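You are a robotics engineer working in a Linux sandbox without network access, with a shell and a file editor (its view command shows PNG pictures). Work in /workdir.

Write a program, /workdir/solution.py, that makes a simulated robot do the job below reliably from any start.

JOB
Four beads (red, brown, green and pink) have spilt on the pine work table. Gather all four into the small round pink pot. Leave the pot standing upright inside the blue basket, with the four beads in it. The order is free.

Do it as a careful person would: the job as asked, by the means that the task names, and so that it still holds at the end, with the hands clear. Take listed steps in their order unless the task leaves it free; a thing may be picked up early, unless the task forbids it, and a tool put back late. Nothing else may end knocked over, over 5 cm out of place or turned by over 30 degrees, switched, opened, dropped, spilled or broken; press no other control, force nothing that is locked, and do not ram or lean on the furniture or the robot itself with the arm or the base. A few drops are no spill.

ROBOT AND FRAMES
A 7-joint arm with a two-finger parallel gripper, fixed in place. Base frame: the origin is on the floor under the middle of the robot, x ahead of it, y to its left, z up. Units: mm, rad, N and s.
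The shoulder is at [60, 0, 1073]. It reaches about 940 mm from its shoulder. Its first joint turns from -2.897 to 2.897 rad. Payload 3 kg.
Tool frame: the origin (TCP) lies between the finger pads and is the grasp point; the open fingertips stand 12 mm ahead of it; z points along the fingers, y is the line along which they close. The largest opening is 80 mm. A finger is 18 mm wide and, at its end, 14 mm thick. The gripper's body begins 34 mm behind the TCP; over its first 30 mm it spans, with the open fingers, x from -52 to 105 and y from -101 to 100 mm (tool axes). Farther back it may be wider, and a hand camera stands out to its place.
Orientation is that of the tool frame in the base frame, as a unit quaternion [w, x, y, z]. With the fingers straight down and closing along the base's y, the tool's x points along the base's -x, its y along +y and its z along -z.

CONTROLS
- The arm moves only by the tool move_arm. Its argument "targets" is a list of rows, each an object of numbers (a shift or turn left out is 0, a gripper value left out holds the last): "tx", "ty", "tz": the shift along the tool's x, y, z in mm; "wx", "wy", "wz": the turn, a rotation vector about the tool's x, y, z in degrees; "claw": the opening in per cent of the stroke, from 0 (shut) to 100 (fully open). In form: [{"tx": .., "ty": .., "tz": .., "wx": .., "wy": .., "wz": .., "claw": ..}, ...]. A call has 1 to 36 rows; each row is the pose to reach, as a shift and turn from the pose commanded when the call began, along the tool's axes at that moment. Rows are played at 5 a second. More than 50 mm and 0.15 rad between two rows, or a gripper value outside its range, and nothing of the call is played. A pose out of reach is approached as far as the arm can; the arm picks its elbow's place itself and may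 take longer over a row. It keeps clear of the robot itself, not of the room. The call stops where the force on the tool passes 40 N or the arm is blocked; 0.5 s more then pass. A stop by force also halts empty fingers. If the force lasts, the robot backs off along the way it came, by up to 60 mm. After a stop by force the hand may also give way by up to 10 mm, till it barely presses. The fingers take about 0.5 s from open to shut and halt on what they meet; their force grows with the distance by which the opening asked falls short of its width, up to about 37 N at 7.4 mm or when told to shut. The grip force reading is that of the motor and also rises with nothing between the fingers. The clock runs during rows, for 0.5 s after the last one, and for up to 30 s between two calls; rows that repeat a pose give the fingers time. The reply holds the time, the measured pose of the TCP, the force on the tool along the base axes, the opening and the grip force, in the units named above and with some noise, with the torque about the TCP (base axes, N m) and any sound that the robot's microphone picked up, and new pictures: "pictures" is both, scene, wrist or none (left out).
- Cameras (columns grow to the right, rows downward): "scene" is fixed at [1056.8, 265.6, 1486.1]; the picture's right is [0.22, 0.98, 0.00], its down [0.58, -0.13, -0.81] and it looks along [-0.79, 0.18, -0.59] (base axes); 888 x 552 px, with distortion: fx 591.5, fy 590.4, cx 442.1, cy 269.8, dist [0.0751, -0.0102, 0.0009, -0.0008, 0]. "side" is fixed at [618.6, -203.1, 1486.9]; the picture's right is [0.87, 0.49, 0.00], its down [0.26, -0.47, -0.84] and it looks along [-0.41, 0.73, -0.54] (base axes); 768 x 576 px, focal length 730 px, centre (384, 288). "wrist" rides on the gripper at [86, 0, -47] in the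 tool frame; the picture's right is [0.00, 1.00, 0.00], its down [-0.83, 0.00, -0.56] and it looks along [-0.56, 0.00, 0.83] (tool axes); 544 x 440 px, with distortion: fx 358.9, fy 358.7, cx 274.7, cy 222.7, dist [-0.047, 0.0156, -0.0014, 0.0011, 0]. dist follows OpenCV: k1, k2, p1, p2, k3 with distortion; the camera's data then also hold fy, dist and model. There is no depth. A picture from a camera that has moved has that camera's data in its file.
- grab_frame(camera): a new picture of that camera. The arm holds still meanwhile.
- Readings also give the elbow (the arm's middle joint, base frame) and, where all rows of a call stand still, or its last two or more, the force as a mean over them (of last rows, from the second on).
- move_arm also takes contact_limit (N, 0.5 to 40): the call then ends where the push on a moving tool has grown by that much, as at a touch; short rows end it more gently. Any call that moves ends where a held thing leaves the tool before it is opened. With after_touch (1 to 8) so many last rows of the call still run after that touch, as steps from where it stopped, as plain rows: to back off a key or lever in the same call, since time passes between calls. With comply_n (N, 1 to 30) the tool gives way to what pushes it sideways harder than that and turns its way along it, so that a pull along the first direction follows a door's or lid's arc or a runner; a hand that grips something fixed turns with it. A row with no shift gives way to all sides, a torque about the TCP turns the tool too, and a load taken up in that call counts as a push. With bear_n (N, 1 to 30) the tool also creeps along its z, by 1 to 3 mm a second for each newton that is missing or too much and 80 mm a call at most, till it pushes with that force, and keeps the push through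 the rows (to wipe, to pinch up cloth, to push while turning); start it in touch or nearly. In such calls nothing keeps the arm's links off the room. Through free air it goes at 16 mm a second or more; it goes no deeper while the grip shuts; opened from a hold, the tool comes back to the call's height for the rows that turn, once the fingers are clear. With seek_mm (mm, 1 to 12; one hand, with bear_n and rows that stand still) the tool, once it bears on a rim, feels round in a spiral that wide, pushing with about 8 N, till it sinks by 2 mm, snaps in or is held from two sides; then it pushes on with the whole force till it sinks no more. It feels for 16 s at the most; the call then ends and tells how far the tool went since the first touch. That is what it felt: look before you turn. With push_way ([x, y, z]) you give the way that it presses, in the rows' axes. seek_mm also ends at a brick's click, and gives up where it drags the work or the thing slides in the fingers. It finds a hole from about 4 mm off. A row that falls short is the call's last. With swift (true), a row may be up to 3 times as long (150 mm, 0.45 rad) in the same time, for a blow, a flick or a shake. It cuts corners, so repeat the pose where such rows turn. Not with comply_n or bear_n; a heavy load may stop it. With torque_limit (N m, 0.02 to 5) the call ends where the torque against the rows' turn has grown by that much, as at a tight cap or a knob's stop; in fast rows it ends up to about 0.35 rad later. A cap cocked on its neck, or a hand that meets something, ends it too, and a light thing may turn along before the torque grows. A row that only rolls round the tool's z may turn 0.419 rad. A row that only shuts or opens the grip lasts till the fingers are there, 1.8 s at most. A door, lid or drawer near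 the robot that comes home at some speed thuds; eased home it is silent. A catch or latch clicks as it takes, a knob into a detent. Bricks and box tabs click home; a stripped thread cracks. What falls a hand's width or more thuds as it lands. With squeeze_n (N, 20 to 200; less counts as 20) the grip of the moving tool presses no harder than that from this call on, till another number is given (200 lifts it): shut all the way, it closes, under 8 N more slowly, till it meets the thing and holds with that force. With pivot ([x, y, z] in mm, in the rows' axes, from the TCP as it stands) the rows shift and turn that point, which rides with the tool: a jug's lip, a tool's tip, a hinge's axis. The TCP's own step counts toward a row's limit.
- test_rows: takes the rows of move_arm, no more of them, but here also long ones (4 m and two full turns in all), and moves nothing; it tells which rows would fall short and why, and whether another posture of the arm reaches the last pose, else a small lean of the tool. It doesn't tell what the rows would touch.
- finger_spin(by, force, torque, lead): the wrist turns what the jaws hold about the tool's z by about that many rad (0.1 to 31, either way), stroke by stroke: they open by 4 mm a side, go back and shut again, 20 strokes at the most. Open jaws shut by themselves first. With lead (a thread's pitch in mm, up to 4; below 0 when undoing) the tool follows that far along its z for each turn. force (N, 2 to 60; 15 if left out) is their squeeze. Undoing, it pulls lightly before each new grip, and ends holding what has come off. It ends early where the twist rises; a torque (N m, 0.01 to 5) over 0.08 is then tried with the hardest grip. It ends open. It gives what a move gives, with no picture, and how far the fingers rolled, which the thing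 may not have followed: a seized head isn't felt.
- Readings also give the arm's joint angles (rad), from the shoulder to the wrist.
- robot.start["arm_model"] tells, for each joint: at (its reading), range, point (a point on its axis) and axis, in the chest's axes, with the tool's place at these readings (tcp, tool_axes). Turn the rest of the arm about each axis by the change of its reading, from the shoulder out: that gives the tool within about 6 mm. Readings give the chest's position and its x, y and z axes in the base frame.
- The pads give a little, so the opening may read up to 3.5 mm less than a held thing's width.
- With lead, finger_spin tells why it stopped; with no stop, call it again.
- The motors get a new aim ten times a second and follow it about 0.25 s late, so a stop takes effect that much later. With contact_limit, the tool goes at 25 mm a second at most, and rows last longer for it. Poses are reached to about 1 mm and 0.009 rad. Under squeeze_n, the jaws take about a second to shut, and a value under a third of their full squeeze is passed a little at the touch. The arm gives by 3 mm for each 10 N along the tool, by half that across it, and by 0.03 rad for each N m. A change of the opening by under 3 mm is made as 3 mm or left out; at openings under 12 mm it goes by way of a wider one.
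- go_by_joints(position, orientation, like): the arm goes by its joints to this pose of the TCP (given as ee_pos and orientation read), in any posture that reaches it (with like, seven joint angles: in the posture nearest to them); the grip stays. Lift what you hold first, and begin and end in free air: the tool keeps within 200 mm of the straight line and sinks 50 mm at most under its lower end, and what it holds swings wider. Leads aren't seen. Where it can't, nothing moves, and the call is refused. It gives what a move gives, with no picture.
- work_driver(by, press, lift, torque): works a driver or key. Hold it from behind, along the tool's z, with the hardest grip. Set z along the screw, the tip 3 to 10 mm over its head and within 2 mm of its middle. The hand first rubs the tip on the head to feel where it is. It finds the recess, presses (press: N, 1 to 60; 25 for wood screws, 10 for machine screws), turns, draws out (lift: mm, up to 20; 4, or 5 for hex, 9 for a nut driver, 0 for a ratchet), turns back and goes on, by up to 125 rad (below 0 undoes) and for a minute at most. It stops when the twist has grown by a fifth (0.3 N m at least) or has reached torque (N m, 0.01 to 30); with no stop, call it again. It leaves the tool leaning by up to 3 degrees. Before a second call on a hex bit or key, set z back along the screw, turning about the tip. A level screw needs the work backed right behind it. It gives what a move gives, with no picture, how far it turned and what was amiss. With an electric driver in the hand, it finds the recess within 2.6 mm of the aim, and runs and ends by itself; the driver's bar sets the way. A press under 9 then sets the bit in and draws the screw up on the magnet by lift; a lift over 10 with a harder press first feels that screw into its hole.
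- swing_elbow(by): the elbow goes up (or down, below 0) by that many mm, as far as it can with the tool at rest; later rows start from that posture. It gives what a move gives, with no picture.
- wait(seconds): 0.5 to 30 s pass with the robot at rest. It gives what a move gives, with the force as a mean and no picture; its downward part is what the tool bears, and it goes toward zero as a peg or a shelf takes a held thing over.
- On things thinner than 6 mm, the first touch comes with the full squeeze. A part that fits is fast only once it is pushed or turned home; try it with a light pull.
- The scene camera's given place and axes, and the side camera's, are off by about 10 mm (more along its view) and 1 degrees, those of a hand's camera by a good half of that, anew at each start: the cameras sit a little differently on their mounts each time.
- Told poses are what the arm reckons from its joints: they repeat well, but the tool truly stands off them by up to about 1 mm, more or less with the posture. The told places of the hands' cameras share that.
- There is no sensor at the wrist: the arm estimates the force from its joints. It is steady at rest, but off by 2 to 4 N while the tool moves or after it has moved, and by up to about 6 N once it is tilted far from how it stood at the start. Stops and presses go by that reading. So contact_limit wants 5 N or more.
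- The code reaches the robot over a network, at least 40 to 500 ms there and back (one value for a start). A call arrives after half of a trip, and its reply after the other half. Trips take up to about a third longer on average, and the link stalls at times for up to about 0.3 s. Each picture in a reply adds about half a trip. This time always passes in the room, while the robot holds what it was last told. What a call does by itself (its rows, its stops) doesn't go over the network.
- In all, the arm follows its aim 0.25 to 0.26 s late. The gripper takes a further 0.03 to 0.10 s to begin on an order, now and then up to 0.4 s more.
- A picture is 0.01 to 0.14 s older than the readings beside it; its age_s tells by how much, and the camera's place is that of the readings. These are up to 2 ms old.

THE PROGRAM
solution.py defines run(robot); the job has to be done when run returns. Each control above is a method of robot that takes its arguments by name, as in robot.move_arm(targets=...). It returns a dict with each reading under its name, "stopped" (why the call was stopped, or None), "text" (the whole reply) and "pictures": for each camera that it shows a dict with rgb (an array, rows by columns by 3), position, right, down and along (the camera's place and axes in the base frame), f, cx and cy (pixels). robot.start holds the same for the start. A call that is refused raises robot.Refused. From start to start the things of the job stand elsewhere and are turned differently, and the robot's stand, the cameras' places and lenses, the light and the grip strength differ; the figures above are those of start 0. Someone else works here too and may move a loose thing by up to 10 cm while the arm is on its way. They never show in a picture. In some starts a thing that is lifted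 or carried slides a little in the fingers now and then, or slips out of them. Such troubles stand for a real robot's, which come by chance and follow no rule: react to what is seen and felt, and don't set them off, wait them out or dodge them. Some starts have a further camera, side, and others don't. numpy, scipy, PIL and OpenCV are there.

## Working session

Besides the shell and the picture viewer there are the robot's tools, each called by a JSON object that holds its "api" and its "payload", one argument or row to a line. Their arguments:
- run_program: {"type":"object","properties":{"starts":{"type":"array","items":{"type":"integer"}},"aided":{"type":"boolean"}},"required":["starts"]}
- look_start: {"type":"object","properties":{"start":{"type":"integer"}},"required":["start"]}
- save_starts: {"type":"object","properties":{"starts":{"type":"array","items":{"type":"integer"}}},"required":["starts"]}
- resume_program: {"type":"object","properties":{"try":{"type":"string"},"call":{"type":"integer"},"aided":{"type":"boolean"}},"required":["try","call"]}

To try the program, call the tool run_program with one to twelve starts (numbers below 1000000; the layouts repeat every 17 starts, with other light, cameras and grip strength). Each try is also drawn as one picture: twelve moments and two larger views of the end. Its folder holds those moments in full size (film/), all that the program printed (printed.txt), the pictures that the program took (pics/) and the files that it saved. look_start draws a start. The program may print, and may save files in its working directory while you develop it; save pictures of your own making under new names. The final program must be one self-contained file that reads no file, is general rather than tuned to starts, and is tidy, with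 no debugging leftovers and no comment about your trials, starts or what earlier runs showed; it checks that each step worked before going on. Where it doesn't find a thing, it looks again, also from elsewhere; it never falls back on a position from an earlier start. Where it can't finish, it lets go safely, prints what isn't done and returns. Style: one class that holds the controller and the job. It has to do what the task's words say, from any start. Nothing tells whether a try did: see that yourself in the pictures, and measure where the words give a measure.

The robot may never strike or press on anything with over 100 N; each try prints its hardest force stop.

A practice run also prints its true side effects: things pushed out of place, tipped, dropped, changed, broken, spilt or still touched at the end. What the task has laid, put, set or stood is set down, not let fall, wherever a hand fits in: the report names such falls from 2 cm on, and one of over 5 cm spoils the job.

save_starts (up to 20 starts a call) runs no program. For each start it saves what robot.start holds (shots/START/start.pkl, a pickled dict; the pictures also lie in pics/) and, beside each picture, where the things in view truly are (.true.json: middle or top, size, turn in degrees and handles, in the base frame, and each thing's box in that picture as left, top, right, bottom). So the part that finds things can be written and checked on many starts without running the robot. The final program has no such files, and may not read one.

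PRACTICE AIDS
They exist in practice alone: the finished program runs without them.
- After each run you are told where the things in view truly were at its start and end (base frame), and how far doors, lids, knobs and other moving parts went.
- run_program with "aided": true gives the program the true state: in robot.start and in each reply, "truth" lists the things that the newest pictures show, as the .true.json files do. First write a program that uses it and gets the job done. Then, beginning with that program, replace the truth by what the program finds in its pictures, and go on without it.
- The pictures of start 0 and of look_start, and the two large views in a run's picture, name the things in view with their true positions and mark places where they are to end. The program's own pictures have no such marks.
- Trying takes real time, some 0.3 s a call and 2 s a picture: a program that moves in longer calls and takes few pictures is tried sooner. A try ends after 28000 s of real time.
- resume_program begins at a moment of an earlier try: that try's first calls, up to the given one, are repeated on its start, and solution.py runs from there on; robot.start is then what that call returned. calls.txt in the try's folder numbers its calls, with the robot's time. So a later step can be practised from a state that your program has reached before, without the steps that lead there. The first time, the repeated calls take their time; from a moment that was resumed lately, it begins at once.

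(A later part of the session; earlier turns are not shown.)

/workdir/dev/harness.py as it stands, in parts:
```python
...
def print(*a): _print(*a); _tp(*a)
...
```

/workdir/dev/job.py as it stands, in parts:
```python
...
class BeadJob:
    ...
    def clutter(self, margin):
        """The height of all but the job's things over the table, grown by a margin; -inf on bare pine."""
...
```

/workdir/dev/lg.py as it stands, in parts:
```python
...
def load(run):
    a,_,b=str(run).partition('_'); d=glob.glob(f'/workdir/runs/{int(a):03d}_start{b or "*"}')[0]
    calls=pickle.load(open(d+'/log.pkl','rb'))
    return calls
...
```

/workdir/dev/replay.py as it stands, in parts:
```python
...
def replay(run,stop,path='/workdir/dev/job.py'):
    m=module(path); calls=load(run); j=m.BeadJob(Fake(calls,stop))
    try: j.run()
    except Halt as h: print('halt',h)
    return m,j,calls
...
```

```bash
cd /workdir; sed -n 780,1100p dev/job.py; cat dev/harness.py; cat mk.sh; cat dev/replay.py dev/lg.py dev/ed.py
```

```text
        self.take(bead, (12.0, 21.0))

    def take(self, name, widths):
        """Shut the fingers on a thing, and check by their opening that they hold it."""
        self.grip(0.0)
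        if not widths[0] <= self.width <= widths[1]:
            self.failed.append(self.pose)
            self.grip(min(self.width + 14, FULL_OPENING))
            raise RuntimeError(f"the fingers missed the {self.title(name)}")
        self.held, self.taken_at = name, self.pose
        self.load = (shape_points(name, self.places[name]) - self.pose[:3]) @ tool_axes(self.pose)

    def let_go(self, opening):
        self.held = None
        self.grip(opening)

    def plan_release(self):
        """The pose that brings the held bead lowest over a free spot of the pot's floor."""
        pot, bead = self.places["pot"], self.load
        spots = np.vstack([(0, 0)] + [radius * heading(np.arange(0, 360, 30)) for radius in (6, 11, 15, 19)])
        pitch = self.taken_at[5]
        poses = np.array([[0, 0, 0, yaw, 0, lean] for yaw in range(0, 360, 15) for lean in (0, 6, 12, 18, 24)], float)
        poses[:, :3] = pot[:3] - tool_axes(poses) @ bead.mean(0) + (0, 0, 25)
        poses = poses[self.reachable(poses)]
        if len(poses) == 0:
            raise RuntimeError("the pot is out of reach")
        spots, poses = np.repeat(spots, len(poses), 0), np.tile(poses, (len(spots), 1))
        poses[:, :2] += spots
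        points = np.vstack([hand_points(RELEASE_OPENING), bead])
        poses[:, 2] = self.lowest(poses, points[points[:, 2] > -66], 2.5) + 1.0
        fall = to_base(poses, bead)[..., 2].min(1) - pot[2] - VESSELS["pot"]["floor"]
        others = np.array([self.places[other][:2] - pot[:2] for other in self.potted] or [(99.0, 99.0)])
        space = np.linalg.norm(spots[:, None] - others, axis=-1).min(1)
        score = (-fall - 3 * np.maximum(fall - 16, 0) - 3 * np.maximum(21 - space, 0) - 0.05 * np.abs(poses[:, 5] - pitch)
                 + 0.9 * np.linalg.norm(spots, axis=1) * (len(self.potted) < len(BEADS) - 1))
        return poses[self.choose(poses, score)]

    def put_bead(self, bead):
        for _ in range(6):
            planned, pose = self.places["pot"], self.plan_release()
            above = pose.copy()
            above[2] = self.lowest(pose[None], np.vstack([BODY, self.load]), 40.0)[0] - 33
            self.travel(above)
            if not self.observe("pot"):
                self.find("pot")
                continue
            shift = self.places["pot"][:2] - planned[:2]
            if np.linalg.norm(shift) > 5:
                continue
            pose[:2] += shift
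            if self.descend(pose, 3.0) or self.pose[2] < pose[2] + 3:
                self.let_go(RELEASE_OPENING)
                self.potted.add(bead)
                self.places[bead] = self.places["pot"]
                self.rise(45)
                return
            self.failed.append(pose)
            self.pot_shifted = True
            self.rise(above[2] - self.pose[2])
        raise RuntimeError(f"the {bead} bead would not go down into the pot")

    # ---------------------------------------------------------------- the pot and the basket

    def pot_grips(self, pot, yaws, sides, heights):
        """Poses that pinch the pot's wall, the pads lying flat on it."""
        vessel, poses = VESSELS["pot"], []
        for yaw, side, height in product(yaws, sides, heights):
            radius = vessel["half"][0] - vessel["wall"] / 2 - vessel["taper"] * (1 - height / vessel["height"])
            pose = np.array([*pot[:2], pot[2] + height, yaw, side * wall_slope("pot"), POT_PITCH])
            pose[:2] -= side * radius * heading(yaw + 90) + 2.0 * heading(yaw)
            poses.append(pose)
        return np.array(poses)

    def fits_in_basket(self, grip, pot):
        """Poses in the basket's own frame that stand a pot held like this on its floor, and their room."""
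        basket = np.zeros(4)
        load = (shape_points("pot", pot) + (0, 0, 1) - grip[:3]) @ tool_axes(grip)
        points = np.vstack([hand_points(POT_OPENING), load])
        z = grip[2] - pot[2] + VESSELS["basket"]["floor"]
        poses = np.array([[x, y, z, yaw + flip, *grip[4:]] for x, y, yaw, flip in
                          product(range(-25, 26, 5), range(-15, 16, 5), (-8, 0, 8), (0, 180))])
        placed, room = to_base(poses, points), np.full(len(poses), -1.0)
        for margin in MARGINS:
            room[(vessel_skyline("basket", basket, placed[..., :2], margin) <= placed[..., 2]).all(1)] = margin
        return poses[room >= 3], room[room >= 3]

    @staticmethod
    def from_basket(poses, basket):
        """Poses given in the basket's own frame, in the base frame."""
        out = np.array(poses, float)
        out[..., :2] = spin(out[..., :2], basket[3])
        out[..., :4] += basket
        return out

    def basket_grips(self):
        """Poses in the basket's own frame that pinch the straight parts of its rim."""
        vessel, poses = VESSELS["basket"], []
        x, y = np.array(vessel["half"]) - 5.0
        for (along, across, inward), flip, side in product(((0, y, -90), (x, 0, 180), (x, 55, 180), (x, -55, 180)),
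                                                           (0, 180), (1, -1)):
            poses.append([*spin((along, across), flip), vessel["height"] - 6,
                          inward + flip - 90 * side, side * wall_slope("basket"), 0.0])
        return np.array(poses)

    def plan_basket_place(self):
        """The nearest place to slide the basket to, if any, at which the hand reaches into it with room."""
        basket, pot = self.places["basket"], self.places["pot"]
        poses, room = self.fits_in_basket(self.pot_grips(pot, (0,), (1,), (32,))[0], pot)
        toward = self.polar([*basket, 0, 0])[1] + 180
        outline = shape_points("basket", np.zeros(4))
        rim, foot = np.split(outline, 2)
        outline = np.vstack([foot + (rim - foot) * share for share in (0.0, 0.3, 0.6, 1.0)])
        outline = np.column_stack([spin(outline[:, :2], basket[3]), outline[:, 2]]) + basket[:3]
        best = -np.inf, basket
        for turn in (0, 15, -15, 30, -30, 45, -45):
            shifts = np.arange(0, 260, 10)[:, None] * heading(toward + turn)
            swept = outline + np.pad(shifts, ((0, 0), (0, 1)))[:, None]
            new = rim_distance("basket", basket, swept[..., :2]) > 12
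            blocked = (new & (self.skyline(swept[..., :2], 6.0, ("basket",)) > swept[..., 2] + 12)).any(1)
            edge = self.on_map(self.edge_room, swept[:, :len(foot), :2]).min(1)
            for shift, stop, overhang in zip(shifts, np.logical_or.accumulate(blocked), min(edge[0], 0) - edge):
                if stop or overhang > 25:
                    break
                place = basket + (*shift, 0, 0)
                fits = self.from_basket(poses, place)
                spare = room[self.reachable(fits) & (self.stretch(fits) < WRIST_REACH - 8 * shift.any())].max(initial=-99)
                score = min(spare, 12) - 3.5 * shift.any() - 0.01 * np.linalg.norm(shift) - 0.1 * max(overhang, 0)
                best = max(best, (score, place), key=lambda entry: entry[0])
        return best[1]

    def slide_basket(self, goal):
        """Take the basket by its rim and slide it over the table to a place."""
        basket, grips = self.places["basket"], self.basket_grips()
        goal = np.array([*goal[:3], basket[3] + wrap(goal[3] - basket[3], -90, 180)])
        starts, ends = self.from_basket(grips, basket), self.from_basket(grips, goal)
        way = (goal - basket)[:2] / max(np.linalg.norm((goal - basket)[:2]), 1)
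        lever = np.abs((starts[:, :2] - basket[:2]) @ (way[1], -way[0]))
        score = -0.05 * lever - 0.02 * np.maximum(self.stretch(starts), self.stretch(ends))
        turns_freely = np.abs(self.polar(starts)[:, 3] - self.polar(ends)[:, 3]) < 90
        best = self.choose(starts, np.where(self.reachable(ends) & turns_freely, score, -np.inf))
        self.grip(BASKET_OPENING)
        self.travel(starts[best] + 40 * UP)
        if not self.descend(starts[best], 2.0):
            self.failed.append(starts[best])
            raise RuntimeError("the hand met something on its way down to the basket's rim")
        self.take("basket", (1.5, 12.0))
        self.play([ends[best]], 5.0, 1.5, contact_limit=15)
        self.let_go(BASKET_OPENING)
        self.rise(40)
        moved = [name for name in ("pot", *BEADS) if name in self.places and self.within("basket", self.places[name])]
        for name in moved:
            self.places[name] = self.places[name] + (*(goal - basket)[:2], 0, 0)
        self.places["basket"] = goal
        self.find("basket")

    def pick_pot(self):
        for _ in range(3):
            planned = self.places["pot"]
            poses = self.pot_grips(planned, range(0, 360, 10), (1, -1), (30, 33, 36, 38))
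            poses = poses[self.reachable(poses) & self.reachable(poses + 60 * UP)]
            if len(poses) == 0:
                raise RuntimeError("the pot is out of reach")
            points = hand_points(POT_OPENING, 3.0)
            outside = self.room(poses, points, ("pot", *self.potted))
            inside = self.room(poses, finger_points(POT_OPENING).reshape(-1, 3), ("pot",))
            score = np.minimum(outside, 8) + 2 * np.minimum(inside, 3) - 0.3 * (poses[:, 2] - planned[2])
            pose = poses[self.choose(poses, score)]
            self.grip(POT_OPENING)
            self.travel(pose + 50 * UP)
            if not self.observe("pot"):
                self.failed.append(pose)
                raise RuntimeError("the pot is not under the hand")
            shift = self.places["pot"][:2] - planned[:2]
            if np.linalg.norm(shift) < 5:
                break
        else:
            raise RuntimeError("the pot does not stand still")
        pose[:2] += shift
        if not self.descend(pose, 5.0) and self.pose[2] > pose[2] + 5:
            self.failed.append(pose)
            raise RuntimeError("the hand met something on its way down to the pot's rim")
        self.take("pot", (1.5, 8.0))

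    def watch_basket(self):
        """Which pixels of the fixed cameras show the basket, and which the bare table round it."""
        masks = []
        for camera, pine in self.fixed_pine.items():
            view = self.label(self.make_view(self.robot.grab_frame(camera=camera)["pictures"][camera], False), pine)
            outline = self.project(view, shape_points("basket", self.places["basket"]))
            near = filled(view["open"].shape, outline.mean(0) + 1.5 * (outline - outline.mean(0)))
            masks.append((near & (view["labels"] == LABEL["basket"]), near & view["clean"]))
        return masks

    def basket_moved(self, before):
        """Whether basket and table have changed places in the fixed cameras' pictures."""
        return any(blobs((basket & now_bare) | (bare & now_basket), 60)
                   for (basket, bare), (now_basket, now_bare) in zip(before, self.watch_basket()))

    def put_pot(self, watched):
        fits, room = self.fits_in_basket(self.taken_at, self.places["pot"])
        room = room - 0.03 * np.linalg.norm(fits[:, :2], axis=1)
        for _ in range(3):
            poses = self.from_basket(fits, self.places["basket"])
            pose = poses[self.choose(poses, room - 0.01 * self.stretch(poses))]
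            above = pose + (VESSELS["basket"]["height"] + 18) * UP
            self.travel(above)
            if not self.basket_moved(watched):
                break
            self.find("basket")
            watched = self.watch_basket()
        else:
            raise RuntimeError("the basket does not stand still")
        self.descend(pose - UP, 14.0)
        if self.pose[2] > pose[2] + 16:
            self.failed.append(pose)
            self.rise(above[2] - self.pose[2])
            raise RuntimeError("the hand met something on its way down into the basket")
        centre = to_base(self.pose, self.load).mean(0)
        self.let_go(POT_OPENING)
        self.settle("pot", np.array([*centre[:2], self.ground("pot", centre), 0.0]))
        self.rise(above[2] - self.pose[2])

    def stow_pot(self):
        """Stand the pot in the basket, first drawing that nearer if the hand cannot reach into it."""
        if "pot" not in self.places:
            self.inspect_pot()
        if self.pot_is_stowed():
            return
        self.find("basket")
        place = self.plan_basket_place()
        if np.linalg.norm(place[:2] - self.places["basket"][:2]) > 1:
            if self.basket_home is None:
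                self.basket_home = self.places["basket"]
            self.slide_basket(place)
        watched = self.watch_basket()
        self.inspect_pot()
        self.pick_pot()
        self.put_pot(watched)

    def basket_is_home(self):
        if self.basket_home is None:
            return True
        if "basket" not in self.places:
            return False
        off = self.places["basket"] - self.basket_home
        return np.linalg.norm(off[:2]) < 12 and abs(wrap(off[3], -90, 180)) < 6

    # ---------------------------------------------------------------- the job

    def recover(self, height=150.0):
        """Set down whatever is held on a free spot, open the fingers and lift the hand clear."""
        if self.held and self.held != "basket":
            shifts = np.array(list(product(range(-240, 241, 30), repeat=2)), float)
            poses = np.tile(self.taken_at, (len(shifts), 1))
            poses[:, :2] += shifts
            poses[:, 2] += self.table_z - to_base(self.taken_at, self.load)[:, 2].min()
            room = self.room(poses + 0.5 * UP, np.vstack([hand_points(BEAD_OPENING), self.load]))
            inland = np.minimum(self.on_map(self.edge_room, poses[:, :2]), 100)
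            pose = poses[self.choose(poses, room + 0.3 * inland - 0.01 * np.linalg.norm(shifts, axis=1))]
            self.travel(pose + 15 * UP)
            self.descend(pose, 15.0)
            centre = to_base(self.pose, self.load).mean(0)
            self.settle(self.held, np.array([*centre[:2], self.table_z, 0.0]))
        self.let_go(min(max(self.width + 5, POT_OPENING), FULL_OPENING))
        self.rise(max(self.table_z + height - self.pose[2], 0))

    def attempt(self, step, *arguments):
        """Do a step; if it fails, say why and make the hand safe. Tells whether it worked."""
        for count, action in enumerate([lambda: step(*arguments)] + [self.recover] * 4):
            try:
                action()
                return count == 0
            except (RuntimeError, self.robot.Refused) as trouble:
                print(f"Setback: {trouble}.")
        if self.held:
            self.descend(self.pose + (self.table_z - to_base(self.pose, self.load)[:, 2].min()) * UP, 15.0)
            self.places.pop(self.held)
            self.let_go(self.width + 5)
        return False

    def gather(self, bead):
        if "pot" not in self.places:
            self.find("pot")
        self.pick_bead(bead)
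        if self.held:
            self.put_bead(bead)
        self.inspect_pot()

    def pot_is_stowed(self):
        return "pot" in self.places and self.within("basket", self.places["pot"])

    def run(self):
        if not self.attempt(self.survey):
            print("Not done: the survey failed, so nothing was moved.")
            return
        self.attempt(self.find, "basket")
        tries = dict.fromkeys((*BEADS, "pot", "basket"), 5)
        while True:
            loose = [bead for bead in BEADS if bead not in self.potted and tries[bead] > 0]
            if loose:
                bead = max(loose, key=lambda name: (name in self.places, tries[name]))
                tries[bead] -= 1 if bead in self.places else 3
                self.attempt(self.gather, bead)
            elif not self.pot_is_stowed() and tries["pot"] > 0:
                tries["pot"] -= 1
                self.attempt(self.stow_pot)
                self.attempt(self.inspect_pot)
            elif not self.basket_is_home() and tries["basket"] > 0:
                tries["basket"] -= 1
                if self.attempt(self.find, "basket"):
                    self.attempt(self.slide_basket, self.basket_home)
                self.attempt(self.inspect_pot)
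            else:
                break
        self.attempt(self.recover, 250.0)
        missing = [f"the {bead} bead is not in the pot" for bead in BEADS if bead not in self.potted]
        missing += ["the pot is not in the basket"] * (not self.pot_is_stowed())
        missing += ["the basket is not back in its place"] * (not self.basket_is_home())
        print("Not done: " + "; ".join(missing) + "." if missing else "Done: the pot stands in the basket with all four beads.")




# ---- development harness (not part of the final program)
import pickle as _pk, time as _tm, traceback as _tb
np.set_printoptions(suppress=True, precision=1, linewidth=200)
_T = open('trace.txt', 'w'); _print = print
def _tp(*a): _print(*a, file=_T, flush=True)
def print(*a): _print(*a); _tp(*a)
class _Log:
    def __init__(s, robot):
        s.r = robot; s.Refused = robot.Refused; s.start = robot.start; s.calls = []; s.last = robot.start; s.events = []
        s.note('start', {}, robot.start)
    def note(s, name, kw, rep):
        lean = dict(rep); lean['pictures'] = {c: {**p, 'rgb': cv2.imencode('.png', p['rgb'])[1]} for c, p in rep.get('pictures', {}).items()}
        s.calls.append((name, kw, lean))
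        if 'ee_pos' in rep: s.last = rep
        if rep.get('stopped'): _tp('   STOP call', len(s.calls) - 1, rep['ee_pos'], rep['gripper_width'], rep['stopped'][:110])
        elif name == 'move_arm' and 'short' in rep['text']: _tp('   SHORT call', len(s.calls) - 1, [l for l in rep['text'].split('\n') if 'short' in l][0][:200])
        if name == 'test_rows' and 'short' in rep['text']: _tp('   test:', rep['text'][:150])
        for line in rep['text'].split('\n'):
            if 'sound' in line or 'thud' in line: _tp('   SOUND call', len(s.calls) - 1, line)
    def __getattr__(s, name):
        def call(**kw):
            rep = getattr(s.r, name)(**kw); s.note(name, kw, rep); return rep
        return call
def _trace(name):
    inner = getattr(BeadJob, name)
    def outer(self, *a):
        out = inner(self, *a)
        L = self.robot
        if name == 'calibrate': _tp('  calibrate', self.table_z.round(2), self.mount.round(2), {k: v[:2] for k, v in self.places.items()})
        elif name == 'take': _tp(f'  [{len(L.calls)-1} t={L.last["time"]}] take', a[0], self.pose, self.width, self.places[a[0]])
        elif name == 'let_go': _tp(f'  [{len(L.calls)-1}] let_go', self.pose)
        elif name == 'inspect_pot': _tp(f'  [{len(L.calls)-1}] in pot', self.places['pot'], {k: (self.places[k] - self.places['pot'])[:2] for k in self.potted})
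        elif name == 'plan_basket_place': _tp('  basket', self.places['basket'], '->', out)
        elif name == 'survey': _tp(f'  [{len(L.calls)-1}] surveyed', len(self.views), self.places.get('basket'))
        return out
    setattr(BeadJob, name, outer)
for _n in 'calibrate take let_go inspect_pot plan_basket_place survey'.split(): _trace(_n)
def run(robot):
    log = _Log(robot); t0 = _tm.process_time()
    try:
        BeadJob(log).run()
    finally:
        _tp('cpu', round(_tm.process_time() - t0)); _pk.dump(log.calls, open('log.pkl', 'wb'))
#!/bin/sh
cat /workdir/dev/job.py /workdir/dev/harness.py > /workdir/solution.py
mkdir -p /workdir/dev/hist; n=$(ls /workdir/runs | tail -1 | cut -c1-3); cp /workdir/dev/job.py /workdir/dev/hist/after_$n.py
python3 -c "import ast;ast.parse(open('/workdir/solution.py').read())"
"""Replay a logged run against the solution that produced it (or a newer one), stopping at a call."""
import sys,importlib.util,glob,os
sys.path.insert(0,'/workdir/dev')
from lg import *
class Halt(Exception): pass
class Fake:
    class Refused(Exception): pass
    def __init__(s,calls,stop): s.calls=calls; s.i=0; s.stop=stop; s.start=dec(calls[0][2])
    def __getattr__(s,name):
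        def call(**kw):
            if s.i>=s.stop or s.i+1>=len(s.calls): raise Halt('stop')
            if s.calls[s.i+1][0]!=name: raise Halt(f'diverged at {s.i+1}: {name} vs {s.calls[s.i+1][0]}')
            s.i+=1; return dec(s.calls[s.i][2])
        return call
def module(path='/workdir/dev/job.py'):
    sp=importlib.util.spec_from_file_location('job',path); m=importlib.util.module_from_spec(sp); sp.loader.exec_module(m); return m
def replay(run,stop,path='/workdir/dev/job.py'):
    m=module(path); calls=load(run); j=m.BeadJob(Fake(calls,stop))
    try: j.run()
    except Halt as h: print('halt',h)
    return m,j,calls
def view_at(j,calls,i):
    rep=dec(calls[i][2]); j.read([c[2] for c in calls[:i+1] if 'ee_pos' in c[2]][-1])
    v=j.label(j.make_view(rep['pictures']['wrist'],True),j.pine); v['rgb']=rep['pictures']['wrist']['rgb']; return v
COL=np.array([(140,180,210),(128,128,128),(255,220,180),(0,140,255),(0,170,190),(230,130,230),(200,80,0),(0,0,255),(20,60,120),(0,220,0),(200,200,255),(0,0,0)]+[(0,0,0)]*4,np.uint8)
def overlay(m,j,v,things):
    a=v['rgb'][...,::-1].copy(); b=COL[v['labels']].copy(); b[~v['open']]//=3
    for n,p in things:
        h=cv2.convexHull((j.project(v,m.shape_points(n,p))*16).astype(np.int32))
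        for im in (a,b): cv2.polylines(im,[h],True,(0,255,255),1,cv2.LINE_AA,4)
    return np.hstack([a,b])
import pickle,sys,glob,cv2,numpy as np
sys.path.insert(0,'/workdir/dev')
np.set_printoptions(suppress=True,precision=1,linewidth=200)
def load(run):
    a,_,b=str(run).partition('_'); d=glob.glob(f'/workdir/runs/{int(a):03d}_start{b or "*"}')[0]
    calls=pickle.load(open(d+'/log.pkl','rb'))
    return calls
def dec(rep):
    r=dict(rep); r['pictures']={c:{**p,'rgb':cv2.imdecode(p['rgb'],1)} for c,p in rep.get('pictures',{}).items()}
    return r
def sheet(calls,idx,path,n=4,w=400):
    ims=[]
    for i in idx:
        for c,p in dec(calls[i][2])['pictures'].items():
            im=p['rgb'][...,::-1].copy(); im=cv2.resize(im,(w,int(w*0.8)),interpolation=cv2.INTER_AREA)
            cv2.putText(im,str(i),(4,18),0,0.6,(0,255,255),2); ims.append(im)
    while len(ims)%n: ims.append(ims[0]*0)
    cv2.imwrite(path,np.vstack([np.hstack(ims[i:i+n]) for i in range(0,len(ims),n)]))
if __name__=='__main__':
    calls=load(sys.argv[1]); a,b=int(sys.argv[2]),int(sys.argv[3])
    from scipy.spatial.transform import Rotation
    for i in range(a,min(b+1,len(calls))):
        name,kw,rep=calls[i]
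        if 'ee_pos' in rep:
            w,x,y,z=rep['orientation']; e=Rotation.from_quat([x,y,z,w]).as_euler('ZXY',degrees=True); e[2]=(e[2])%360-180
            print(i,name,len(kw.get('targets',[])),{k:v for k,v in kw.items() if k!='targets'},rep['time'],np.array(rep['ee_pos']),e,'w',rep['gripper_width'],'gf',rep['gripper_force'],'F',np.array(rep['force']),(rep['stopped'] or '')[:60])
        else: print(i,name,rep['text'][:100])
    idx=[i for i in range(a,min(b+1,len(calls))) if calls[i][2].get('pictures')]
    if idx: sheet(calls,idx[:int(sys.argv[4]) if len(sys.argv)>4 else 16],'/workdir/pics/sheet.png')
class Ed:
    def __init__(s,p='/workdir/dev/job.py'): s.p=p; s.s=open(p).read()
    def __call__(s,a,b,n=1):
        assert s.s.count(a)==n,(s.s.count(a),a)
        s.s=s.s.replace(a,b)
    def save(s): open(s.p,'w').write(s.s)
```

```bash
cd /workdir; cat runs/013_start51/trace.txt; python3 dev/lg.py 13_51 50 64
```

```text
  calibrate 760.3 [ 6.8 -3.1 -1.6  0.3 -0.8 -0.2] {'pot': array([233.4, 494.6]), 'red': array([392.7, 363. ]), 'brown': array([630.9, 569. ]), 'green': array([136.7, 509.2]), 'pink': array([188.3, 362.4])}
  calibrate 759.65 [ 6.8 -3.6 -1.3  0.2 -0.7 -0.3] {'pot': array([233.1, 494.6]), 'red': array([392.4, 363.1]), 'brown': array([631. , 569.1]), 'green': array([136.3, 509.6]), 'pink': array([188.2, 362.1])}
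  calibrate 759.66 [ 6.8 -3.6 -1.3  0.2 -0.7 -0.3] {'pot': array([233.1, 494.6]), 'red': array([392.4, 363.1]), 'brown': array([631. , 569.1]), 'green': array([136.3, 509.6]), 'pink': array([188.2, 362.1])}
  [27] surveyed 10 [ 41.  877.  759.7  -0.4]
  [42 t=110.8] take red [391.7 364.6 773.4  90.1   0.2   0.3] 17.3 [392.3 364.7 759.7   0. ]
  [48] let_go [237.7 486.1 783.6 120.2   0.2  12.2]
  [51] in pot [232.8 494.4 759.7   0. ] {'red': array([ 13.2, -23.5])}
   STOP call 62 [654.3, 629.5, 810.7] 30.2 stopped in row 7: the force on the tool changed by as much as was asked; the commanded pose now lies on the ro
Setback: the hand met something on its way down to the brown bead.
  [63] let_go [654.5 629.4 812.2  44.8   0.4 -25.5]
  [73 t=172.2] take green [136.6 509.5 773.7  29.9   0.1  -0.1] 17.6 [136.3 509.5 759.7   0. ]
  [79] let_go [223.9 494.6 782.4  -0.3  -0.2  12.1]
  [82] in pot [232.8 494.5 759.7   0. ] {'red': array([ 13.5, -24.1]), 'green': array([-26.7,   3.7])}
  [92 t=208.0] take pink [188.  362.2 773.7  90.4  -0.2   0.1] 17.3 [188.1 362.3 759.7   0. ]
  [99] let_go [ 237.3  503.1  784.6 -120.    -0.     5.7]
  [102] in pot [232.3 494.8 759.7   0. ] {'red': array([ 13.5, -23.9]), 'pink': array([ 6. , 10.2]), 'green': array([-26.9,   3.6])}
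   STOP call 109 [653.7, 626.6, 804.1] 30.2 stopped in row 8: the force on the tool changed by as much as was asked; the commanded pose now lies on the ro
Setback: the hand met something on its way down to the brown bead.
  [110] let_go [ 654.   626.9  806.3 -135.3   -1.1   33.1]
   STOP call 118 [651.6, 627.0, 802.1] 30.2 stopped in row 7: the force on the tool changed by as much as was asked; the commanded pose now lies on the ro
Setback: the hand met something on its way down to the brown bead.
  [119] let_go [ 651.7  627.4  803.3 -165.    -0.1   32.1]
  [129 t=272.1] take brown [ 652.4  626.9  776.3 -135.1    0.1   32. ] 17.6 [651.7 626.7 759.7   0. ]
  [136] let_go [ 226.6  486.8  794.4 -105.    -0.1   -0.2]
  [139] in pot [232.2 494.6 759.7   0. ] {'red': array([ 13.4, -23.8]), 'brown': array([ -9.1, -19.4]), 'pink': array([5.6, 9.9]), 'green': array([-27. ,   3.5])}
  basket [ 40.9 871.6 759.7   0.1] -> [ 63.3 794.8 759.7   0.1]
  [148 t=314.7] take basket [  41.5  738.4  858.8 -179.8  -10.6   -0.3] 4.0 [ 40.9 871.6 759.7   0.1]
  [150] let_go [  63.3  661.6  857.8 -179.7  -11.4    0.3]
  [157] in pot [232.6 494.9 759.7   0. ] {'red': array([ 13.2, -23.6]), 'brown': array([ -9.1, -19.5]), 'pink': array([5.8, 9.7]), 'green': array([-27. ,   3.6])}
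  [164 t=343.2] take pot [ 213.7  531.1  789.4 -150.     5.4   20.3] 4.7 [232.5 494.9 759.7   0. ]
  [173] let_go [ 62.5 795.1 792.7  -8.4   5.2  20.6]
  [177] in pot [ 67.6 835.4 763.7   0. ] {'red': array([ 4.5, 24.7]), 'brown': array([20.5,  7.9]), 'pink': array([-8.3, -7. ]), 'green': array([ 20.2, -18.1])}
  [185 t=395.4] take basket [ 60.  659.3 859.  179.6 -10.6   0.3] 4.0 [ 61.6 792.7 759.7  -0.7]
  [187] let_go [ 41.2 738.5 859.  179.9 -10.9   0.1]
  [192] in pot [ 49.1 912.9 763.7   0. ] {'red': array([ 4.5, 24.8]), 'brown': array([21. ,  8.1]), 'pink': array([-8.2, -6.9]), 'green': array([ 20.3, -18.1])}
  [193] let_go [ 50.1 879.5 900.6 -89.4  -0.3  29.9]
Done: the pot stands in the basket with all four beads.
cpu 36
50 move_arm 10 {} 128.1 [209.7 521.  900.2] [130.5  -0.4  29.9] w 22.0 gf 0.0 F [1.7 0.8 0.4] 
51 grab_frame taken
52 move_arm 18 {} 133.0 [597.6 578.7 899.9] [165.    0.4  30.1] w 22.0 gf 0.2 F [1.3 0.6 1.3] 
53 grab_frame taken
54 test_rows every row is in reach
55 move_arm 3 {} 135.0 [597.6 578.7 899.9] [165.    0.4  30.1] w 30.2 gf 0.0 F [1.3 0.6 1.2] 
56 move_arm 23 {} 140.2 [630.7 570.  817.7] [105.2  -0.1 -12.2] w 30.2 gf 0.0 F [-0.3 -1.6  0.4] 
57 grab_frame taken
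58 test_rows every row is in reach
59 move_arm 3 {} 142.2 [630.7 569.9 817.6] [105.2  -0.1 -12.2] w 30.2 gf 0.1 F [-0.3 -1.6  0.4] 
60 move_arm 19 {} 146.6 [652.6 625.3 818. ] [ 44.7  -0.1 -24.9] w 30.2 gf 0.1 F [ 0.  -0.7  1.9] 
61 grab_frame taken
62 move_arm 10 {'contact_limit': 8} 149.0 [654.3 629.5 810.7] [ 44.8   0.3 -25.5] w 30.2 gf 0.0 F [-1.  -2.   5.7] stopped in row 7: the force on the tool changed by as much a
63 move_arm 3 {} 151.2 [654.5 629.4 812.2] [ 44.8   0.4 -25.5] w 34.9 gf 0.0 F [ 0.8 -1.7  0.6] 
64 move_arm 10 {} 153.8 [653.8 629.  903.8] [ 44.8   0.1 -24.9] w 35.3 gf 0.0 F [-0.8 -1.4  0.9] 
```

```bash
cd /workdir; cat runs/013_start58/trace.txt; ls runs/013_start58
```

```text
  calibrate 758.38 [-4.7 -4.3  8.6 -0.6  0.6 -0.6] {'pot': array([748.9, 442.5]), 'red': array([608.7, 435.3]), 'brown': array([697.4, 329.2]), 'green': array([615.6, 311.9]), 'pink': array([306. , 332.9])}
  calibrate 760.44 [-2.4 -0.5  5.4 -0.1  0.2 -0.6] {'pot': array([747.9, 441.8]), 'red': array([608. , 435.2]), 'brown': array([696.7, 328.6]), 'green': array([614.8, 312.2]), 'pink': array([306.1, 332.7])}
  calibrate 760.31 [-2.4 -0.4  5.5 -0.1  0.2 -0.6] {'pot': array([748. , 441.8]), 'red': array([608. , 435.2]), 'brown': array([696.8, 328.6]), 'green': array([614.8, 312.2]), 'pink': array([306.1, 332.8])}
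  [25] surveyed 9 [344.9 852.8 760.3   1.7]
  [38 t=107.3] take red [ 608.5  434.3  774.3 -135.    -0.    -0.1] 17.1 [608.2 434.6 760.3   0. ]
  [44] let_go [ 757.1  446.1  784.  -150.     0.1   11.9]
  [47] in pot [747.9 442.  760.3   0. ] {'red': array([24.6, 13.8])}
  [56 t=139.7] take brown [ 697.2  329.1  774.6 -150.1    0.3    0.2] 18.0 [697.2 328.7 760.3   0. ]
  [62] let_go [ 751.9  445.4  783.9 -150.    -0.5   11.8]
  [65] in pot [748.1 441.9 760.3   0. ] {'brown': array([4.9, 2.3]), 'red': array([24.6, 14. ])}
Setback: the fingers missed the green bead.
  [76] let_go [ 615.5  311.3  774.  -150.    -0.2   -0.4]
  [86 t=196.7] take pink [ 305.9  332.9  774.4 -119.8   -0.     0.2] 17.1 [306.1 333.2 760.3   0. ]
  [93] let_go [ 733.2  434.1  799.3 -150.3    0.    11.7]
  [96] in pot [748.2 442.  760.3   0. ] {'brown': array([4.4, 1.8]), 'red': array([24.7, 13.9]), 'pink': array([-11. ,  -6.7])}
  [109 t=240.0] take green [ 518.8  307.5  774.4 -149.8    0.2    0.3] 17.1 [519.4 307.6 760.3   0. ]
Setback: the green bead would not go down into the pot.
   STOP call 143 [519.3, 368.4, 778.7] 16.8 stopped in row 13: the force on the tool changed by as much as was asked; the commanded pose now lies on the r
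  [144] let_go [ 518.4  367.9  778.8 -149.9   -0.2    0.5]
  [154 t=324.4] take green [ 518.4  366.7  774.4 -135.1    0.3   -0.1] 17.7 [518.7 366.9 760.3   0. ]
Setback: the green bead would not go down into the pot.
  [190] let_go [ 518.1  367.   774.4 -134.9    0.5   -0.2]
  [200 t=411.1] take green [ 519.7  365.3  773.9 -134.9    0.1   -0. ] 17.1 [519.5 365.8 760.3   0. ]
  [206] let_go [736.1 447.5 797.3 149.7  -0.1  18. ]
  [209] in pot [747.9 441.6 760.3   0. ] {'brown': array([4.9, 2. ]), 'red': array([24.7, 13.9]), 'pink': array([-10.8,  -7.2]), 'green': array([-19.5,  21.5])}
  basket [343.5 848.2 760.3   1.3] -> [337.4 748.4 760.3   1.3]
  [217 t=448.2] take basket [ 346.5  714.6  859.3 -178.9  -10.9   -0.4] 3.8 [343.5 848.2 760.3   1.3]
  [219] let_go [ 341.3  616.4  858.6 -178.4  -10.8    0.2]
  [226] in pot [747.9 441.7 760.3   0. ] {'brown': array([4.8, 1.9]), 'red': array([24.8, 14. ]), 'pink': array([-10.8,  -7.4]), 'green': array([-19.5,  21.5])}
  [233 t=481.2] take pot [750.3 401.1 790.1 179.8  -4.8  19.9] 4.1 [748.  441.4 760.3   0. ]
  [242] let_go [ 343.6  748.5  793.3 -171.2   -4.9   19.9]
  [245] in pot [338.1 788.5 764.3   0. ] {'brown': array([10.3, -2.1]), 'red': array([20.5, 15.7]), 'pink': array([-12.3, -12.2]), 'green': array([-4.6,  8.7])}
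  [253 t=527.7] take basket [ 346.   614.4  859.2 -179.3  -10.7    0.3] 3.8 [344.1 747.7 760.3   1. ]
  [255] let_go [ 346.4  715.5  859.8 -178.6  -11.    -0.3]
  [260] in pot [338.1 885.5 764.3   0. ] {'brown': array([10.1, -2. ]), 'red': array([20.5, 16.5]), 'pink': array([-12.3, -11.8]), 'green': array([-4.4,  8.9])}
  [261] let_go [ 326.2  847.5  900.6 -107.5    0.2   29.8]
Done: the pot stands in the basket with all four beads.
cpu 40
calls.txt
film
film.png
log.pkl
pics
printed.txt
solution.py
trace.txt
```

View /workdir/pics/sheet.png

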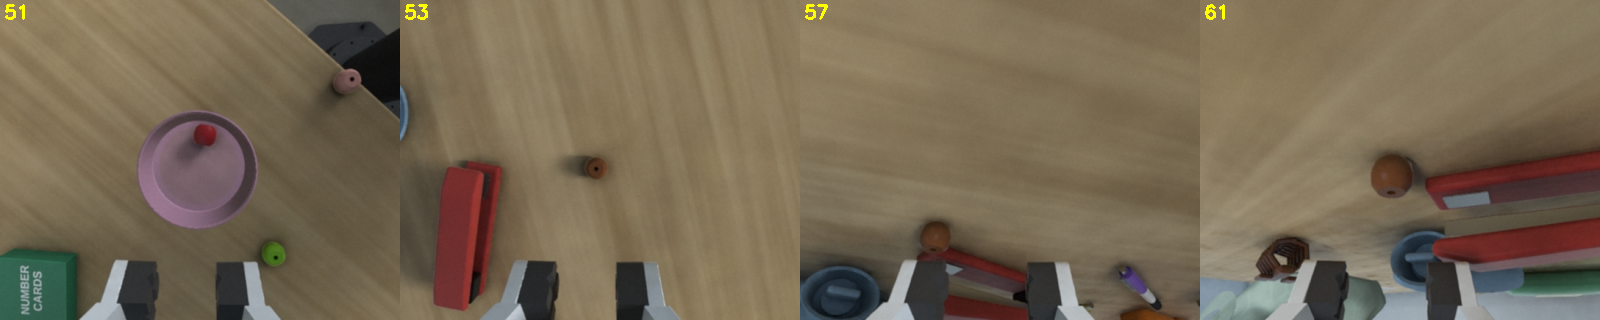

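```bash
cd /workdir; cat > dev/t1.py <<'E'
import sys; sys.path.insert(0,'/workdir/dev')
from replay import *
m,j,calls=replay('13_51',61,'/workdir/dev/job.py')
print(j.places)
h=j.clutter(0.0)-j.table_z
c=j.places['brown'][:2]
i=np.rint((c-j.cells[0,0])/m.CELL).astype(int)
sub=h[i[1]-14:i[1]+20,i[0]-20:i[0]+16]
np.set_printoptions(linewidth=250)
print('x from',j.cells[0,i[0]-20,0],'y from',j.cells[i[1]-14,0,1])
for r in sub[::-1]: print(' '.join('%2d'%v if v>0 else ' .' for v in r))
print()
raw=(j.solid*(m.LEVELS+3)[:,None,None]).max(0)[i[1]-14:i[1]+20,i[0]-20:i[0]+16]
for r in raw[::-1]: print(' '.join('%3d'%v if v>0 else '  .' for v in r))
E
python3 dev/t1.py; python3 - <<'E'
import json,glob
for f in glob.glob('/workdir/shots/0/pics/*scene*.true.json')+glob.glob('/workdir/shots/0/*scene*.true.json'):
    for t in json.load(open(f)): print(t)
E
```

```text
halt stop
{'pot': array([232.8, 494.4, 759.7,   0. ]), 'red': array([246.1, 471. , 763.7,   0. ]), 'brown': array([652.3, 627.4, 759.7,   0. ]), 'green': array([134.5, 508.3, 759.7,   0. ]), 'pink': array([187.8, 361.1, 759.7,   0. ]), 'basket': array([ 40.6, 872.8, 759.7,   0.2])}
x from 591.2 y from 584.9
64 64 58 58 64 118 118 118 118 118 118 118 118 118 118 118 118 118 118 34 34 28 28  .  .  .  .  .  .  .  .  .  .  .  .  .
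64 64 64 64 64 64 118 118 118 118 52 52 118 118 118 118 118 46 40 40 40 34 28 28  .  .  .  .  .  .  .  .  .  .  .  .
64 64 64 64 64 64 118 118 118 58 58 58 52 118 118 118 46 46 46 46 40 40 34 28  4  .  .  .  .  .  .  .  .  .  .  .
64 64 64 64 64 64 64 118 64 64 58 58 58 58 52 52 52 52 46 46 46 40 40 34  4  .  .  .  .  .  .  .  .  .  .  .
 .  .  . 64 64 64 64 64 64 64 64 64 58 58 58 58 52 52 52 46 46 46 40 40 10  .  .  .  .  .  .  .  .  .  .  .
 .  .  .  .  . 64 64 64 64 70 64 64 64 64 58 58 58 52 52 52 46 46 46 40  .  .  .  .  .  .  .  .  .  .  .  .
 .  .  .  .  .  .  . 64 70 70 70 70 64 64 64 58 58 58 52 52 52 46 40 28  .  .  .  .  .  .  .  .  .  .  .  .
 .  .  .  .  .  .  .  .  . 70 70 70 70 64 64 64 58 58 58 52 52 46 40  .  .  .  .  .  .  .  .  .  .  .  .  .
 .  .  .  .  .  .  .  .  .  .  . 70 64 64 64 64 64 58 58 52 46 40 40  .  .  .  .  .  .  .  .  .  .  .  .  .
 .  .  .  .  .  .  .  .  .  .  .  .  . 64 64 64 64 64 58 52 46 40  .  .  .  .  .  .  .  .  .  .  .  .  .  .
 .  .  .  .  .  .  .  .  .  .  .  .  .  .  . 64 64 58 52 52 46 34  .  .  .  .  .  .  .  .  .  .  .  .  .  .
 .  .  .  .  .  .  .  .  .  .  .  .  .  .  .  .  .  . 52 46 34  .  .  .  .  .  .  .  .  .  .  .  .  .  .  .
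 .  .  .  .  .  .  .  .  .  .  .  .  .  .  .  .  .  .  .  .  .  .  .  .  .  .  .  .  .  .  .  .  .  .  .  .
 .  .  .  .  .  .  .  .  .  .  .  .  .  .  .  .  .  .  .  .  .  .  .  .  .  .  .  .  .  .  .  .  .  .  .  .
 .  .  .  .  .  .  .  .  .  .  .  .  .  .  .  .  .  .  .  .  .  .  .  .  .  .  .  .  .  .  .  .  .  .  .  .
 .  .  .  .  .  .  .  .  .  .  .  .  .  .  .  .  .  .  .  .  .  .  .  .  .  .  .  .  .  .  .  .  .  .  .  .
 .  .  .  .  .  .  .  .  .  .  .  .  .  .  .  .  .  .  .  .  .  .  .  .  .  .  .  .  .  .  .  .  .  .  .  .
 .  .  .  .  .  .  .  .  .  .  .  .  .  .  .  .  .  .  .  .  .  .  .  .  .  .  .  .  .  .  .  .  .  .  .  .
 .  .  .  .  .  .  .  .  .  .  .  .  .  .  .  .  .  .  .  .  .  .  .  .  .  .  .  .  .  .  .  .  .  .  .  .
 .  .  .  .  .  .  .  .  .  .  .  .  .  .  .  .  .  .  .  .  .  .  .  .  .  .  .  .  .  .  .  .  .  .  .  .
 .  .  .  .  .  .  .  .  .  .  .  .  .  .  .  .  .  .  .  .  .  .  .  .  .  .  .  .  .  .  .  .  .  .  .  .
 .  .  .  .  .  .  .  .  .  .  .  .  .  .  .  .  .  .  .  .  .  .  .  .  .  .  .  .  .  .  .  .  .  .  .  .
 .  .  .  .  .  .  .  .  .  .  .  .  .  .  .  .  .  .  .  .  .  .  .  .  .  .  .  .  .  .  .  .  .  .  .  .
 .  .  .  .  .  .  .  .  .  .  .  .  .  .  .  .  .  .  .  .  .  .  .  .  .  .  .  .  .  .  .  .  .  .  .  .
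 .  .  .  .  .  .  .  .  .  .  .  .  .  .  .  .  .  .  .  .  .  .  .  .  .  .  .  .  .  .  .  .  .  .  .  .
 .  .  .  .  .  .  .  .  .  .  .  .  .  .  .  .  .  .  .  .  .  .  .  .  .  .  .  .  .  .  .  .  .  .  .  .
 .  .  .  .  .  .  .  .  .  .  .  .  .  .  .  .  .  .  .  .  .  .  .  .  .  .  .  .  .  .  .  .  .  .  .  .
 .  .  .  .  .  .  .  .  .  .  .  .  .  .  .  .  .  .  .  .  .  .  .  .  .  .  .  .  .  .  .  .  .  .  .  .
 .  .  .  .  .  .  .  .  .  .  .  .  .  .  .  .  .  .  .  .  .  .  .  .  .  .  .  .  .  .  .  .  .  .  .  .
 .  .  .  .  .  .  .  .  .  .  .  .  .  .  .  .  .  .  .  .  .  .  .  .  .  .  .  .  .  .  .  .  .  .  .  .
 .  .  .  .  .  .  .  .  .  .  .  .  .  .  .  .  .  .  .  .  .  .  .  .  .  .  .  .  .  .  .  .  .  .  .  .
 .  .  .  .  .  .  .  .  .  .  .  .  .  .  .  .  .  .  .  .  .  .  .  .  .  .  .  .  .  .  .  .  .  .  .  .
 .  .  .  .  .  .  .  .  .  .  .  .  .  .  .  .  .  .  .  .  .  .  .  .  .  .  .  .  .  .  .  .  .  .  .  .
 .  .  .  .  .  .  .  .  .  .  .  .  .  .  .  .  .  .  .  .  .  .  .  .  .  .  .  .  .  .  .  .  .  .  .  .

 64  64  58  58 118 118 118 118 118 118 118 118 118 118 118 118 118 118 118  34  34  28  28 118 118 118 118 118 118 118 118 118 118 118 118 118
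 64  64  64  64  64  64 118 118 118 118  52  52 118 118 118 118 118  46  40  40  40  34  28  28 118 118 118 118 118 118 118 118 118 118 118 118
 70  70  70  64  64  64 118 118 118  58  58  58  52 118 118 118  46  46  46  46  40  40  34  34   4 118 118 118 118 118 118 118 118 118 118 118
 70  70  70  70  70  64  64 118  64  64  58  58  58  58  52  52  52  52  46  46  46  40  40  34   4 118 118 118 118 118 118 118 118 118 118 118
118  76  76  70  70  70  70  64  64  64  64  64  58  58  58  58  52  52  52  46  46  46  40  40  10 118 118 118 118 118  88 118 118 118 118 118
118 118 118 118  76  70  70  70  70  70  64  64  64  64  58  58  58  52  52  52  52  46  46  40 118 118 118 118  94  94 118 118 118 118 118 118
118 118 118 118 118 118  76  76  70  70  70  70  64  64  64  58  58  58  58  52  52  46  40  28 118 118 118 118 118 118 118 118 118 118 118 118
118 118 118 118 118 118 118 118 118  76  70  70  70  64  64  64  64  58  58  52  52  46  40  34 112 118 118 118 118 118 118 118 118 118 118 118
118 118 118 118 118 118 118 118 118 118 118  70  70  70  70  64  64  58  58  52  46  40  40 112 118 118 118 118 118 118 118 118 118 118 118 118
118 118 118 118 118 118 118 118 118 118 118 118 118  70  70  70  64  64  58  52  46  40  34 118 118 118 118 118 118 118 118 118 118 118 118 118
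118 118 118 118 118 118 118 118 118 118 118 118 118 118 118  70  64  58  52  52  46  34 112 112 118 118 118 118 118 118 118 118 118 118 118 118
118 118 118 118 118 118 118 118 118 118 118 118 118 118 118 118 118  58  52  46  40  10 112 118 118 118 118 118 118 118 118 118 118 118 118 118
118 118 118 118 118 118 118 118 118 118 118 118 118 118 118 118 118 118 118 118 118 118 118 118 118 118 118 118 118 118 118 118 118 118 118 118
118 118 118 118 118 118 118 118 118 118 118 118 118 118 118 118 118 118 118 118 118 118 118 118 118 118 118 118 118 118 118 118 118 118 118 118
118 118 118 118 118 118 118 118 118 118 118 118 118 118 118 118 118 118 118 118 118 118 118 118 118 118 118 118 118 118 118 118 118 118 118 118
118 118 118 118 118 118 118 118 118 118 118 118 118 118 118 118 118 118 118 118 118 118 118 118 118 118 118 118 118 118 118 118 118 118 118 118
118 118 118 118 118 118 118 118 118 118 118 118 118 118 118 118 118 118 118 118 118 118 118 118 118 118 118 118 118 118 118 118 118 118 118 118
118 118 118 118 118 118 118 118 118 118 118 118 118 118 118 118 118 118 118 118 118 118 118 118 118 118 118 118 118 118 118 118 118 118 118 118
118 118 118 118 118 118 118 118 118 118 118 118 118 118 118 118 118 118 118 118 118 118 118 118 118 118 118 118 118 118 118 118 118 118 118 118
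118 118 118 118 118 118 118 118 118 118 118 118 118 118 118 118 118 118 118 118 118 118 118 118 118 118 118 118 118 118 118 118 118 118 118 118
118 118 118 118 118 118 118 118 118 118 118 118 118 118 118 118 118 118 118 118 118 118 118 118 118 118 118 118 118 118 118 118 118 118 118 118
118 118 118 118 118 118 118 118 118 118 118 118 118 118 118 118 118 118 118 118 118 118 118 118 118 118 118 118 118 118 118 118 118 118 118 118
118 118 118 118 118 118 118 118 118 118 118 118 118 118 118 118 118 118 118 118 118 118 118 118 118 118 118 118 118 118 118 118 118 118 118 118
118 118 118 118 118 118 118 118 118 118 118 118 118 118 118 118 118 118 118 118 118 118 118 118 118 118 118 118 118 118 118 118 118 118 118 118
118 118 118 118 118 118 118 118 118 118 118 118 118 118 118 118 118 118 118 118 118 118 118 118 118 118 118 118 118 118 118 118 118 118 118 118
118 118 118 118 118 118 118 118 118 118 118 118 118 118 118 118 118 118 118 118 118 118 118 118 118 118 118 118 118 118 118 118 118 118 118 118
118 118 118 118 118 118 118 118 118 118 118 118 118 118 118 118 118 118 118 118 118 118 118 118 118 118 118 118 118 118 118 118 118 118 118 118
118 118 118 118 118 118 118 118 118 118 118 118 118 118 118 118 118 118 118 118 118 118 118 118 118 118 118 118 118 118 118 118 118 118 118 118
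118 118 118 118 118 118 118 118 118 118 118 118 118 118 118 118 118 118 118 118 118 118 118 118 118 118 118 118 118 118 118 118 118 118 118 118
118 118 118 118 118 118 118 118 118 118 118 118 118 118 118 118 118 118 118 118 118 118 118 118 118 118 118 118 118 118 118 118 118 118 118 118
118 118 118 118 118 118 118 118 118 118 118 118 118 118 118 118 118 118 118 118 118 118 118 118 118 118 118 118 118 118 118 118 118 118 118 118
118 118 118 118 118 118 118 118 118 118 118 118 118 118 118 118 118 118 118 118 118 118 118 118 118 118 118 118 118 118 118 118 118 118 118 118
118 118 118 118 118 118 118 118 118 118 118 118 118 118 118 118 118 118 118 118 118 118 118 118 118 118 118 118 118 118 118 118 118 118 118 118
118 118 118 118 118 118 118 118 118 118 118 118 118 118 118 118 118 118 118 118 118 118 118 118 118 118 118 118 118 118 118 118 118 118 118 118
time_s
things
```

```bash
cd /workdir; python3 - <<'E'
import json,glob
seen={}
for s in range(17):
    fs=glob.glob(f'/workdir/shots/{s}/**/*.true.json',recursive=True)
    for f in fs:
        d=json.load(open(f))['things']
        for t in (d if isinstance(d,list) else [dict(name=k,**v) for k,v in d.items()]):
            n=t.get('name')
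            seen.setdefault(n,{})[s]=t
for n,v in seen.items():
    t=list(v.values())[0]
    print(n,len(v),{k:t[k] for k in t if k not in('name','box')})
E
cat runs/013_start51/printed.txt | head; python3 dev/lg.py 13_51 103 130
```

```text
big bead 17 {'centre': [188.0, 362.0, 768.0], 'size': [19.0, 19.0, 16.0], 'yaw': -166.0, 'tilt': 0, 'foot_top_z': [760.0, 776.0]}
bead pot 17 {'centre': [233.0, 494.0, 780.0], 'size': [86.0, 84.0, 40.0], 'yaw': -36.0, 'tilt': 0, 'foot_top_z': [760.0, 800.0]}
blue basket 14 {'top': [228.0, 726.0, 764.0], 'size': [144.0, 216.0], 'yaw': -24.0}
card box 4 {'centre': [560.0, 480.0, 770.0], 'size': [90.0, 60.0, 20.0], 'yaw': -52.0, 'tilt': 0, 'foot_top_z': [760.0, 780.0]}
plastic basket 4 {'centre': [224.0, 686.0, 812.0], 'size': [200.0, 270.0, 105.0], 'yaw': -154.0, 'tilt': 0, 'foot_top_z': [760.0, 865.0]}
sponge 2 {'centre': [274.0, 726.0, 866.0], 'corners': [[282.0, 673.0, 853.0], [320.0, 754.0, 853.0], [265.0, 779.0, 867.0], [228.0, 698.0, 879.0]], 'top_z': 882.0}
cleaning bowl 2 {'centre': [553.0, 723.0, 891.0], 'size': [200.0, 195.0, 82.0], 'yaw': -135.0, 'tilt': 0, 'foot_top_z': [850.0, 932.0]}
black charger 1 {'centre': [528.0, 573.0, 771.0], 'size': [34.0, 56.0, 22.0], 'yaw': -70.0, 'tilt': 0, 'foot_top_z': [760.0, 782.0]}
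Setback: the hand met something on its way down to the brown bead.
Setback: the hand met something on its way down to the brown bead.
Setback: the hand met something on its way down to the brown bead.
Done: the pot stands in the basket with all four beads.
103 move_arm 19 {} 234.4 [628.1 602.6 898.7] [-133.   -0.   30.] w 22.3 gf 0.0 F [-0.2 -1.7  0.5] 
104 grab_frame taken
105 test_rows every row is in reach
106 move_arm 3 {} 236.2 [628.1 602.6 899. ] [-133.   -0.   30.] w 30.2 gf 0.1 F [-0.3 -1.7  0.6] 
107 move_arm 7 {} 238.2 [651.8 628.1 817.7] [-135.1   -0.1   31.8] w 30.2 gf 0.1 F [-0.7  0.   2.8] 
108 grab_frame taken
109 move_arm 10 {'contact_limit': 8} 240.8 [653.7 626.6 804.1] [-135.3   -0.8   32.7] w 30.2 gf 0.1 F [ 1.5 -2.7  6.9] stopped in row 8: the force on the tool changed by as much a
110 move_arm 3 {} 243.2 [654.  626.9 806.3] [-135.3   -1.1   33.1] w 35.3 gf 0.1 F [ 0.3 -1.2  5. ] 
111 move_arm 10 {} 245.9 [651.7 628.6 903.8] [-135.1   -0.    32.2] w 35.3 gf 0.0 F [ 0.7 -0.9  1.1] 
112 move_arm 6 {} 247.7 [628.7 602.1 899.9] [-133.4    0.    29.9] w 35.3 gf 0.1 F [0.9 0.1 0.4] 
113 grab_frame taken
114 test_rows every row is in reach
115 move_arm 3 {} 249.5 [628.8 602.1 900.1] [-133.4    0.    29.9] w 30.2 gf 0.2 F [0.9 0.  0.4] 
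116 move_arm 12 {} 252.5 [652.2 627.2 819.1] [-164.9    0.    32.1] w 30.2 gf 0.0 F [ 1.2 -0.5  1.8] 
117 grab_frame taken
118 move_arm 10 {'contact_limit': 8} 255.0 [651.6 627.  802.1] [-165.    -0.1   32.1] w 30.2 gf 0.1 F [0.7 1.3 2.6] stopped in row 7: the force on the tool changed by as much a
119 move_arm 3 {} 256.4 [651.7 627.4 803.3] [-165.    -0.1   32.1] w 35.3 gf 0.0 F [1.2 0.6 1.6] 
120 move_arm 10 {} 259.1 [651.3 626.6 909.3] [-164.9   -0.1   32.1] w 35.3 gf 0.0 F [1.2 0.5 1.4] 
121 move_arm 6 {} 260.9 [619.1 617.4 900.5] [-163.3    0.    29.8] w 35.3 gf 0.0 F [1.4 0.2 1.1] 
122 grab_frame taken
123 test_rows every row is in reach
124 move_arm 3 {} 262.9 [619.1 617.4 900.4] [-163.3    0.    29.8] w 30.2 gf 0.0 F [1.4 0.3 1.1] 
125 move_arm 12 {} 265.9 [652.3 627.1 818.6] [-135.    -0.3   32.2] w 30.2 gf 0.0 F [-0.2  0.2  1.7] 
126 grab_frame taken
127 move_arm 10 {'contact_limit': 8} 269.0 [651.3 626.6 780.6] [-135.1    0.1   32. ] w 30.2 gf 0.0 F [ 0.5 -1.2  1.3] 
128 move_arm 5 {'contact_limit': 8} 270.6 [652.3 626.9 776.2] [-135.1    0.1   32. ] w 30.2 gf 0.0 F [ 0.3 -1.2  0.2] 
129 move_arm 3 {} 272.1 [652.4 626.9 776.3] [-135.1    0.1   32. ] w 17.6 gf 28.8 F [ 0.3 -1.1  0.4] 
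130 test_rows every row is in reach
```

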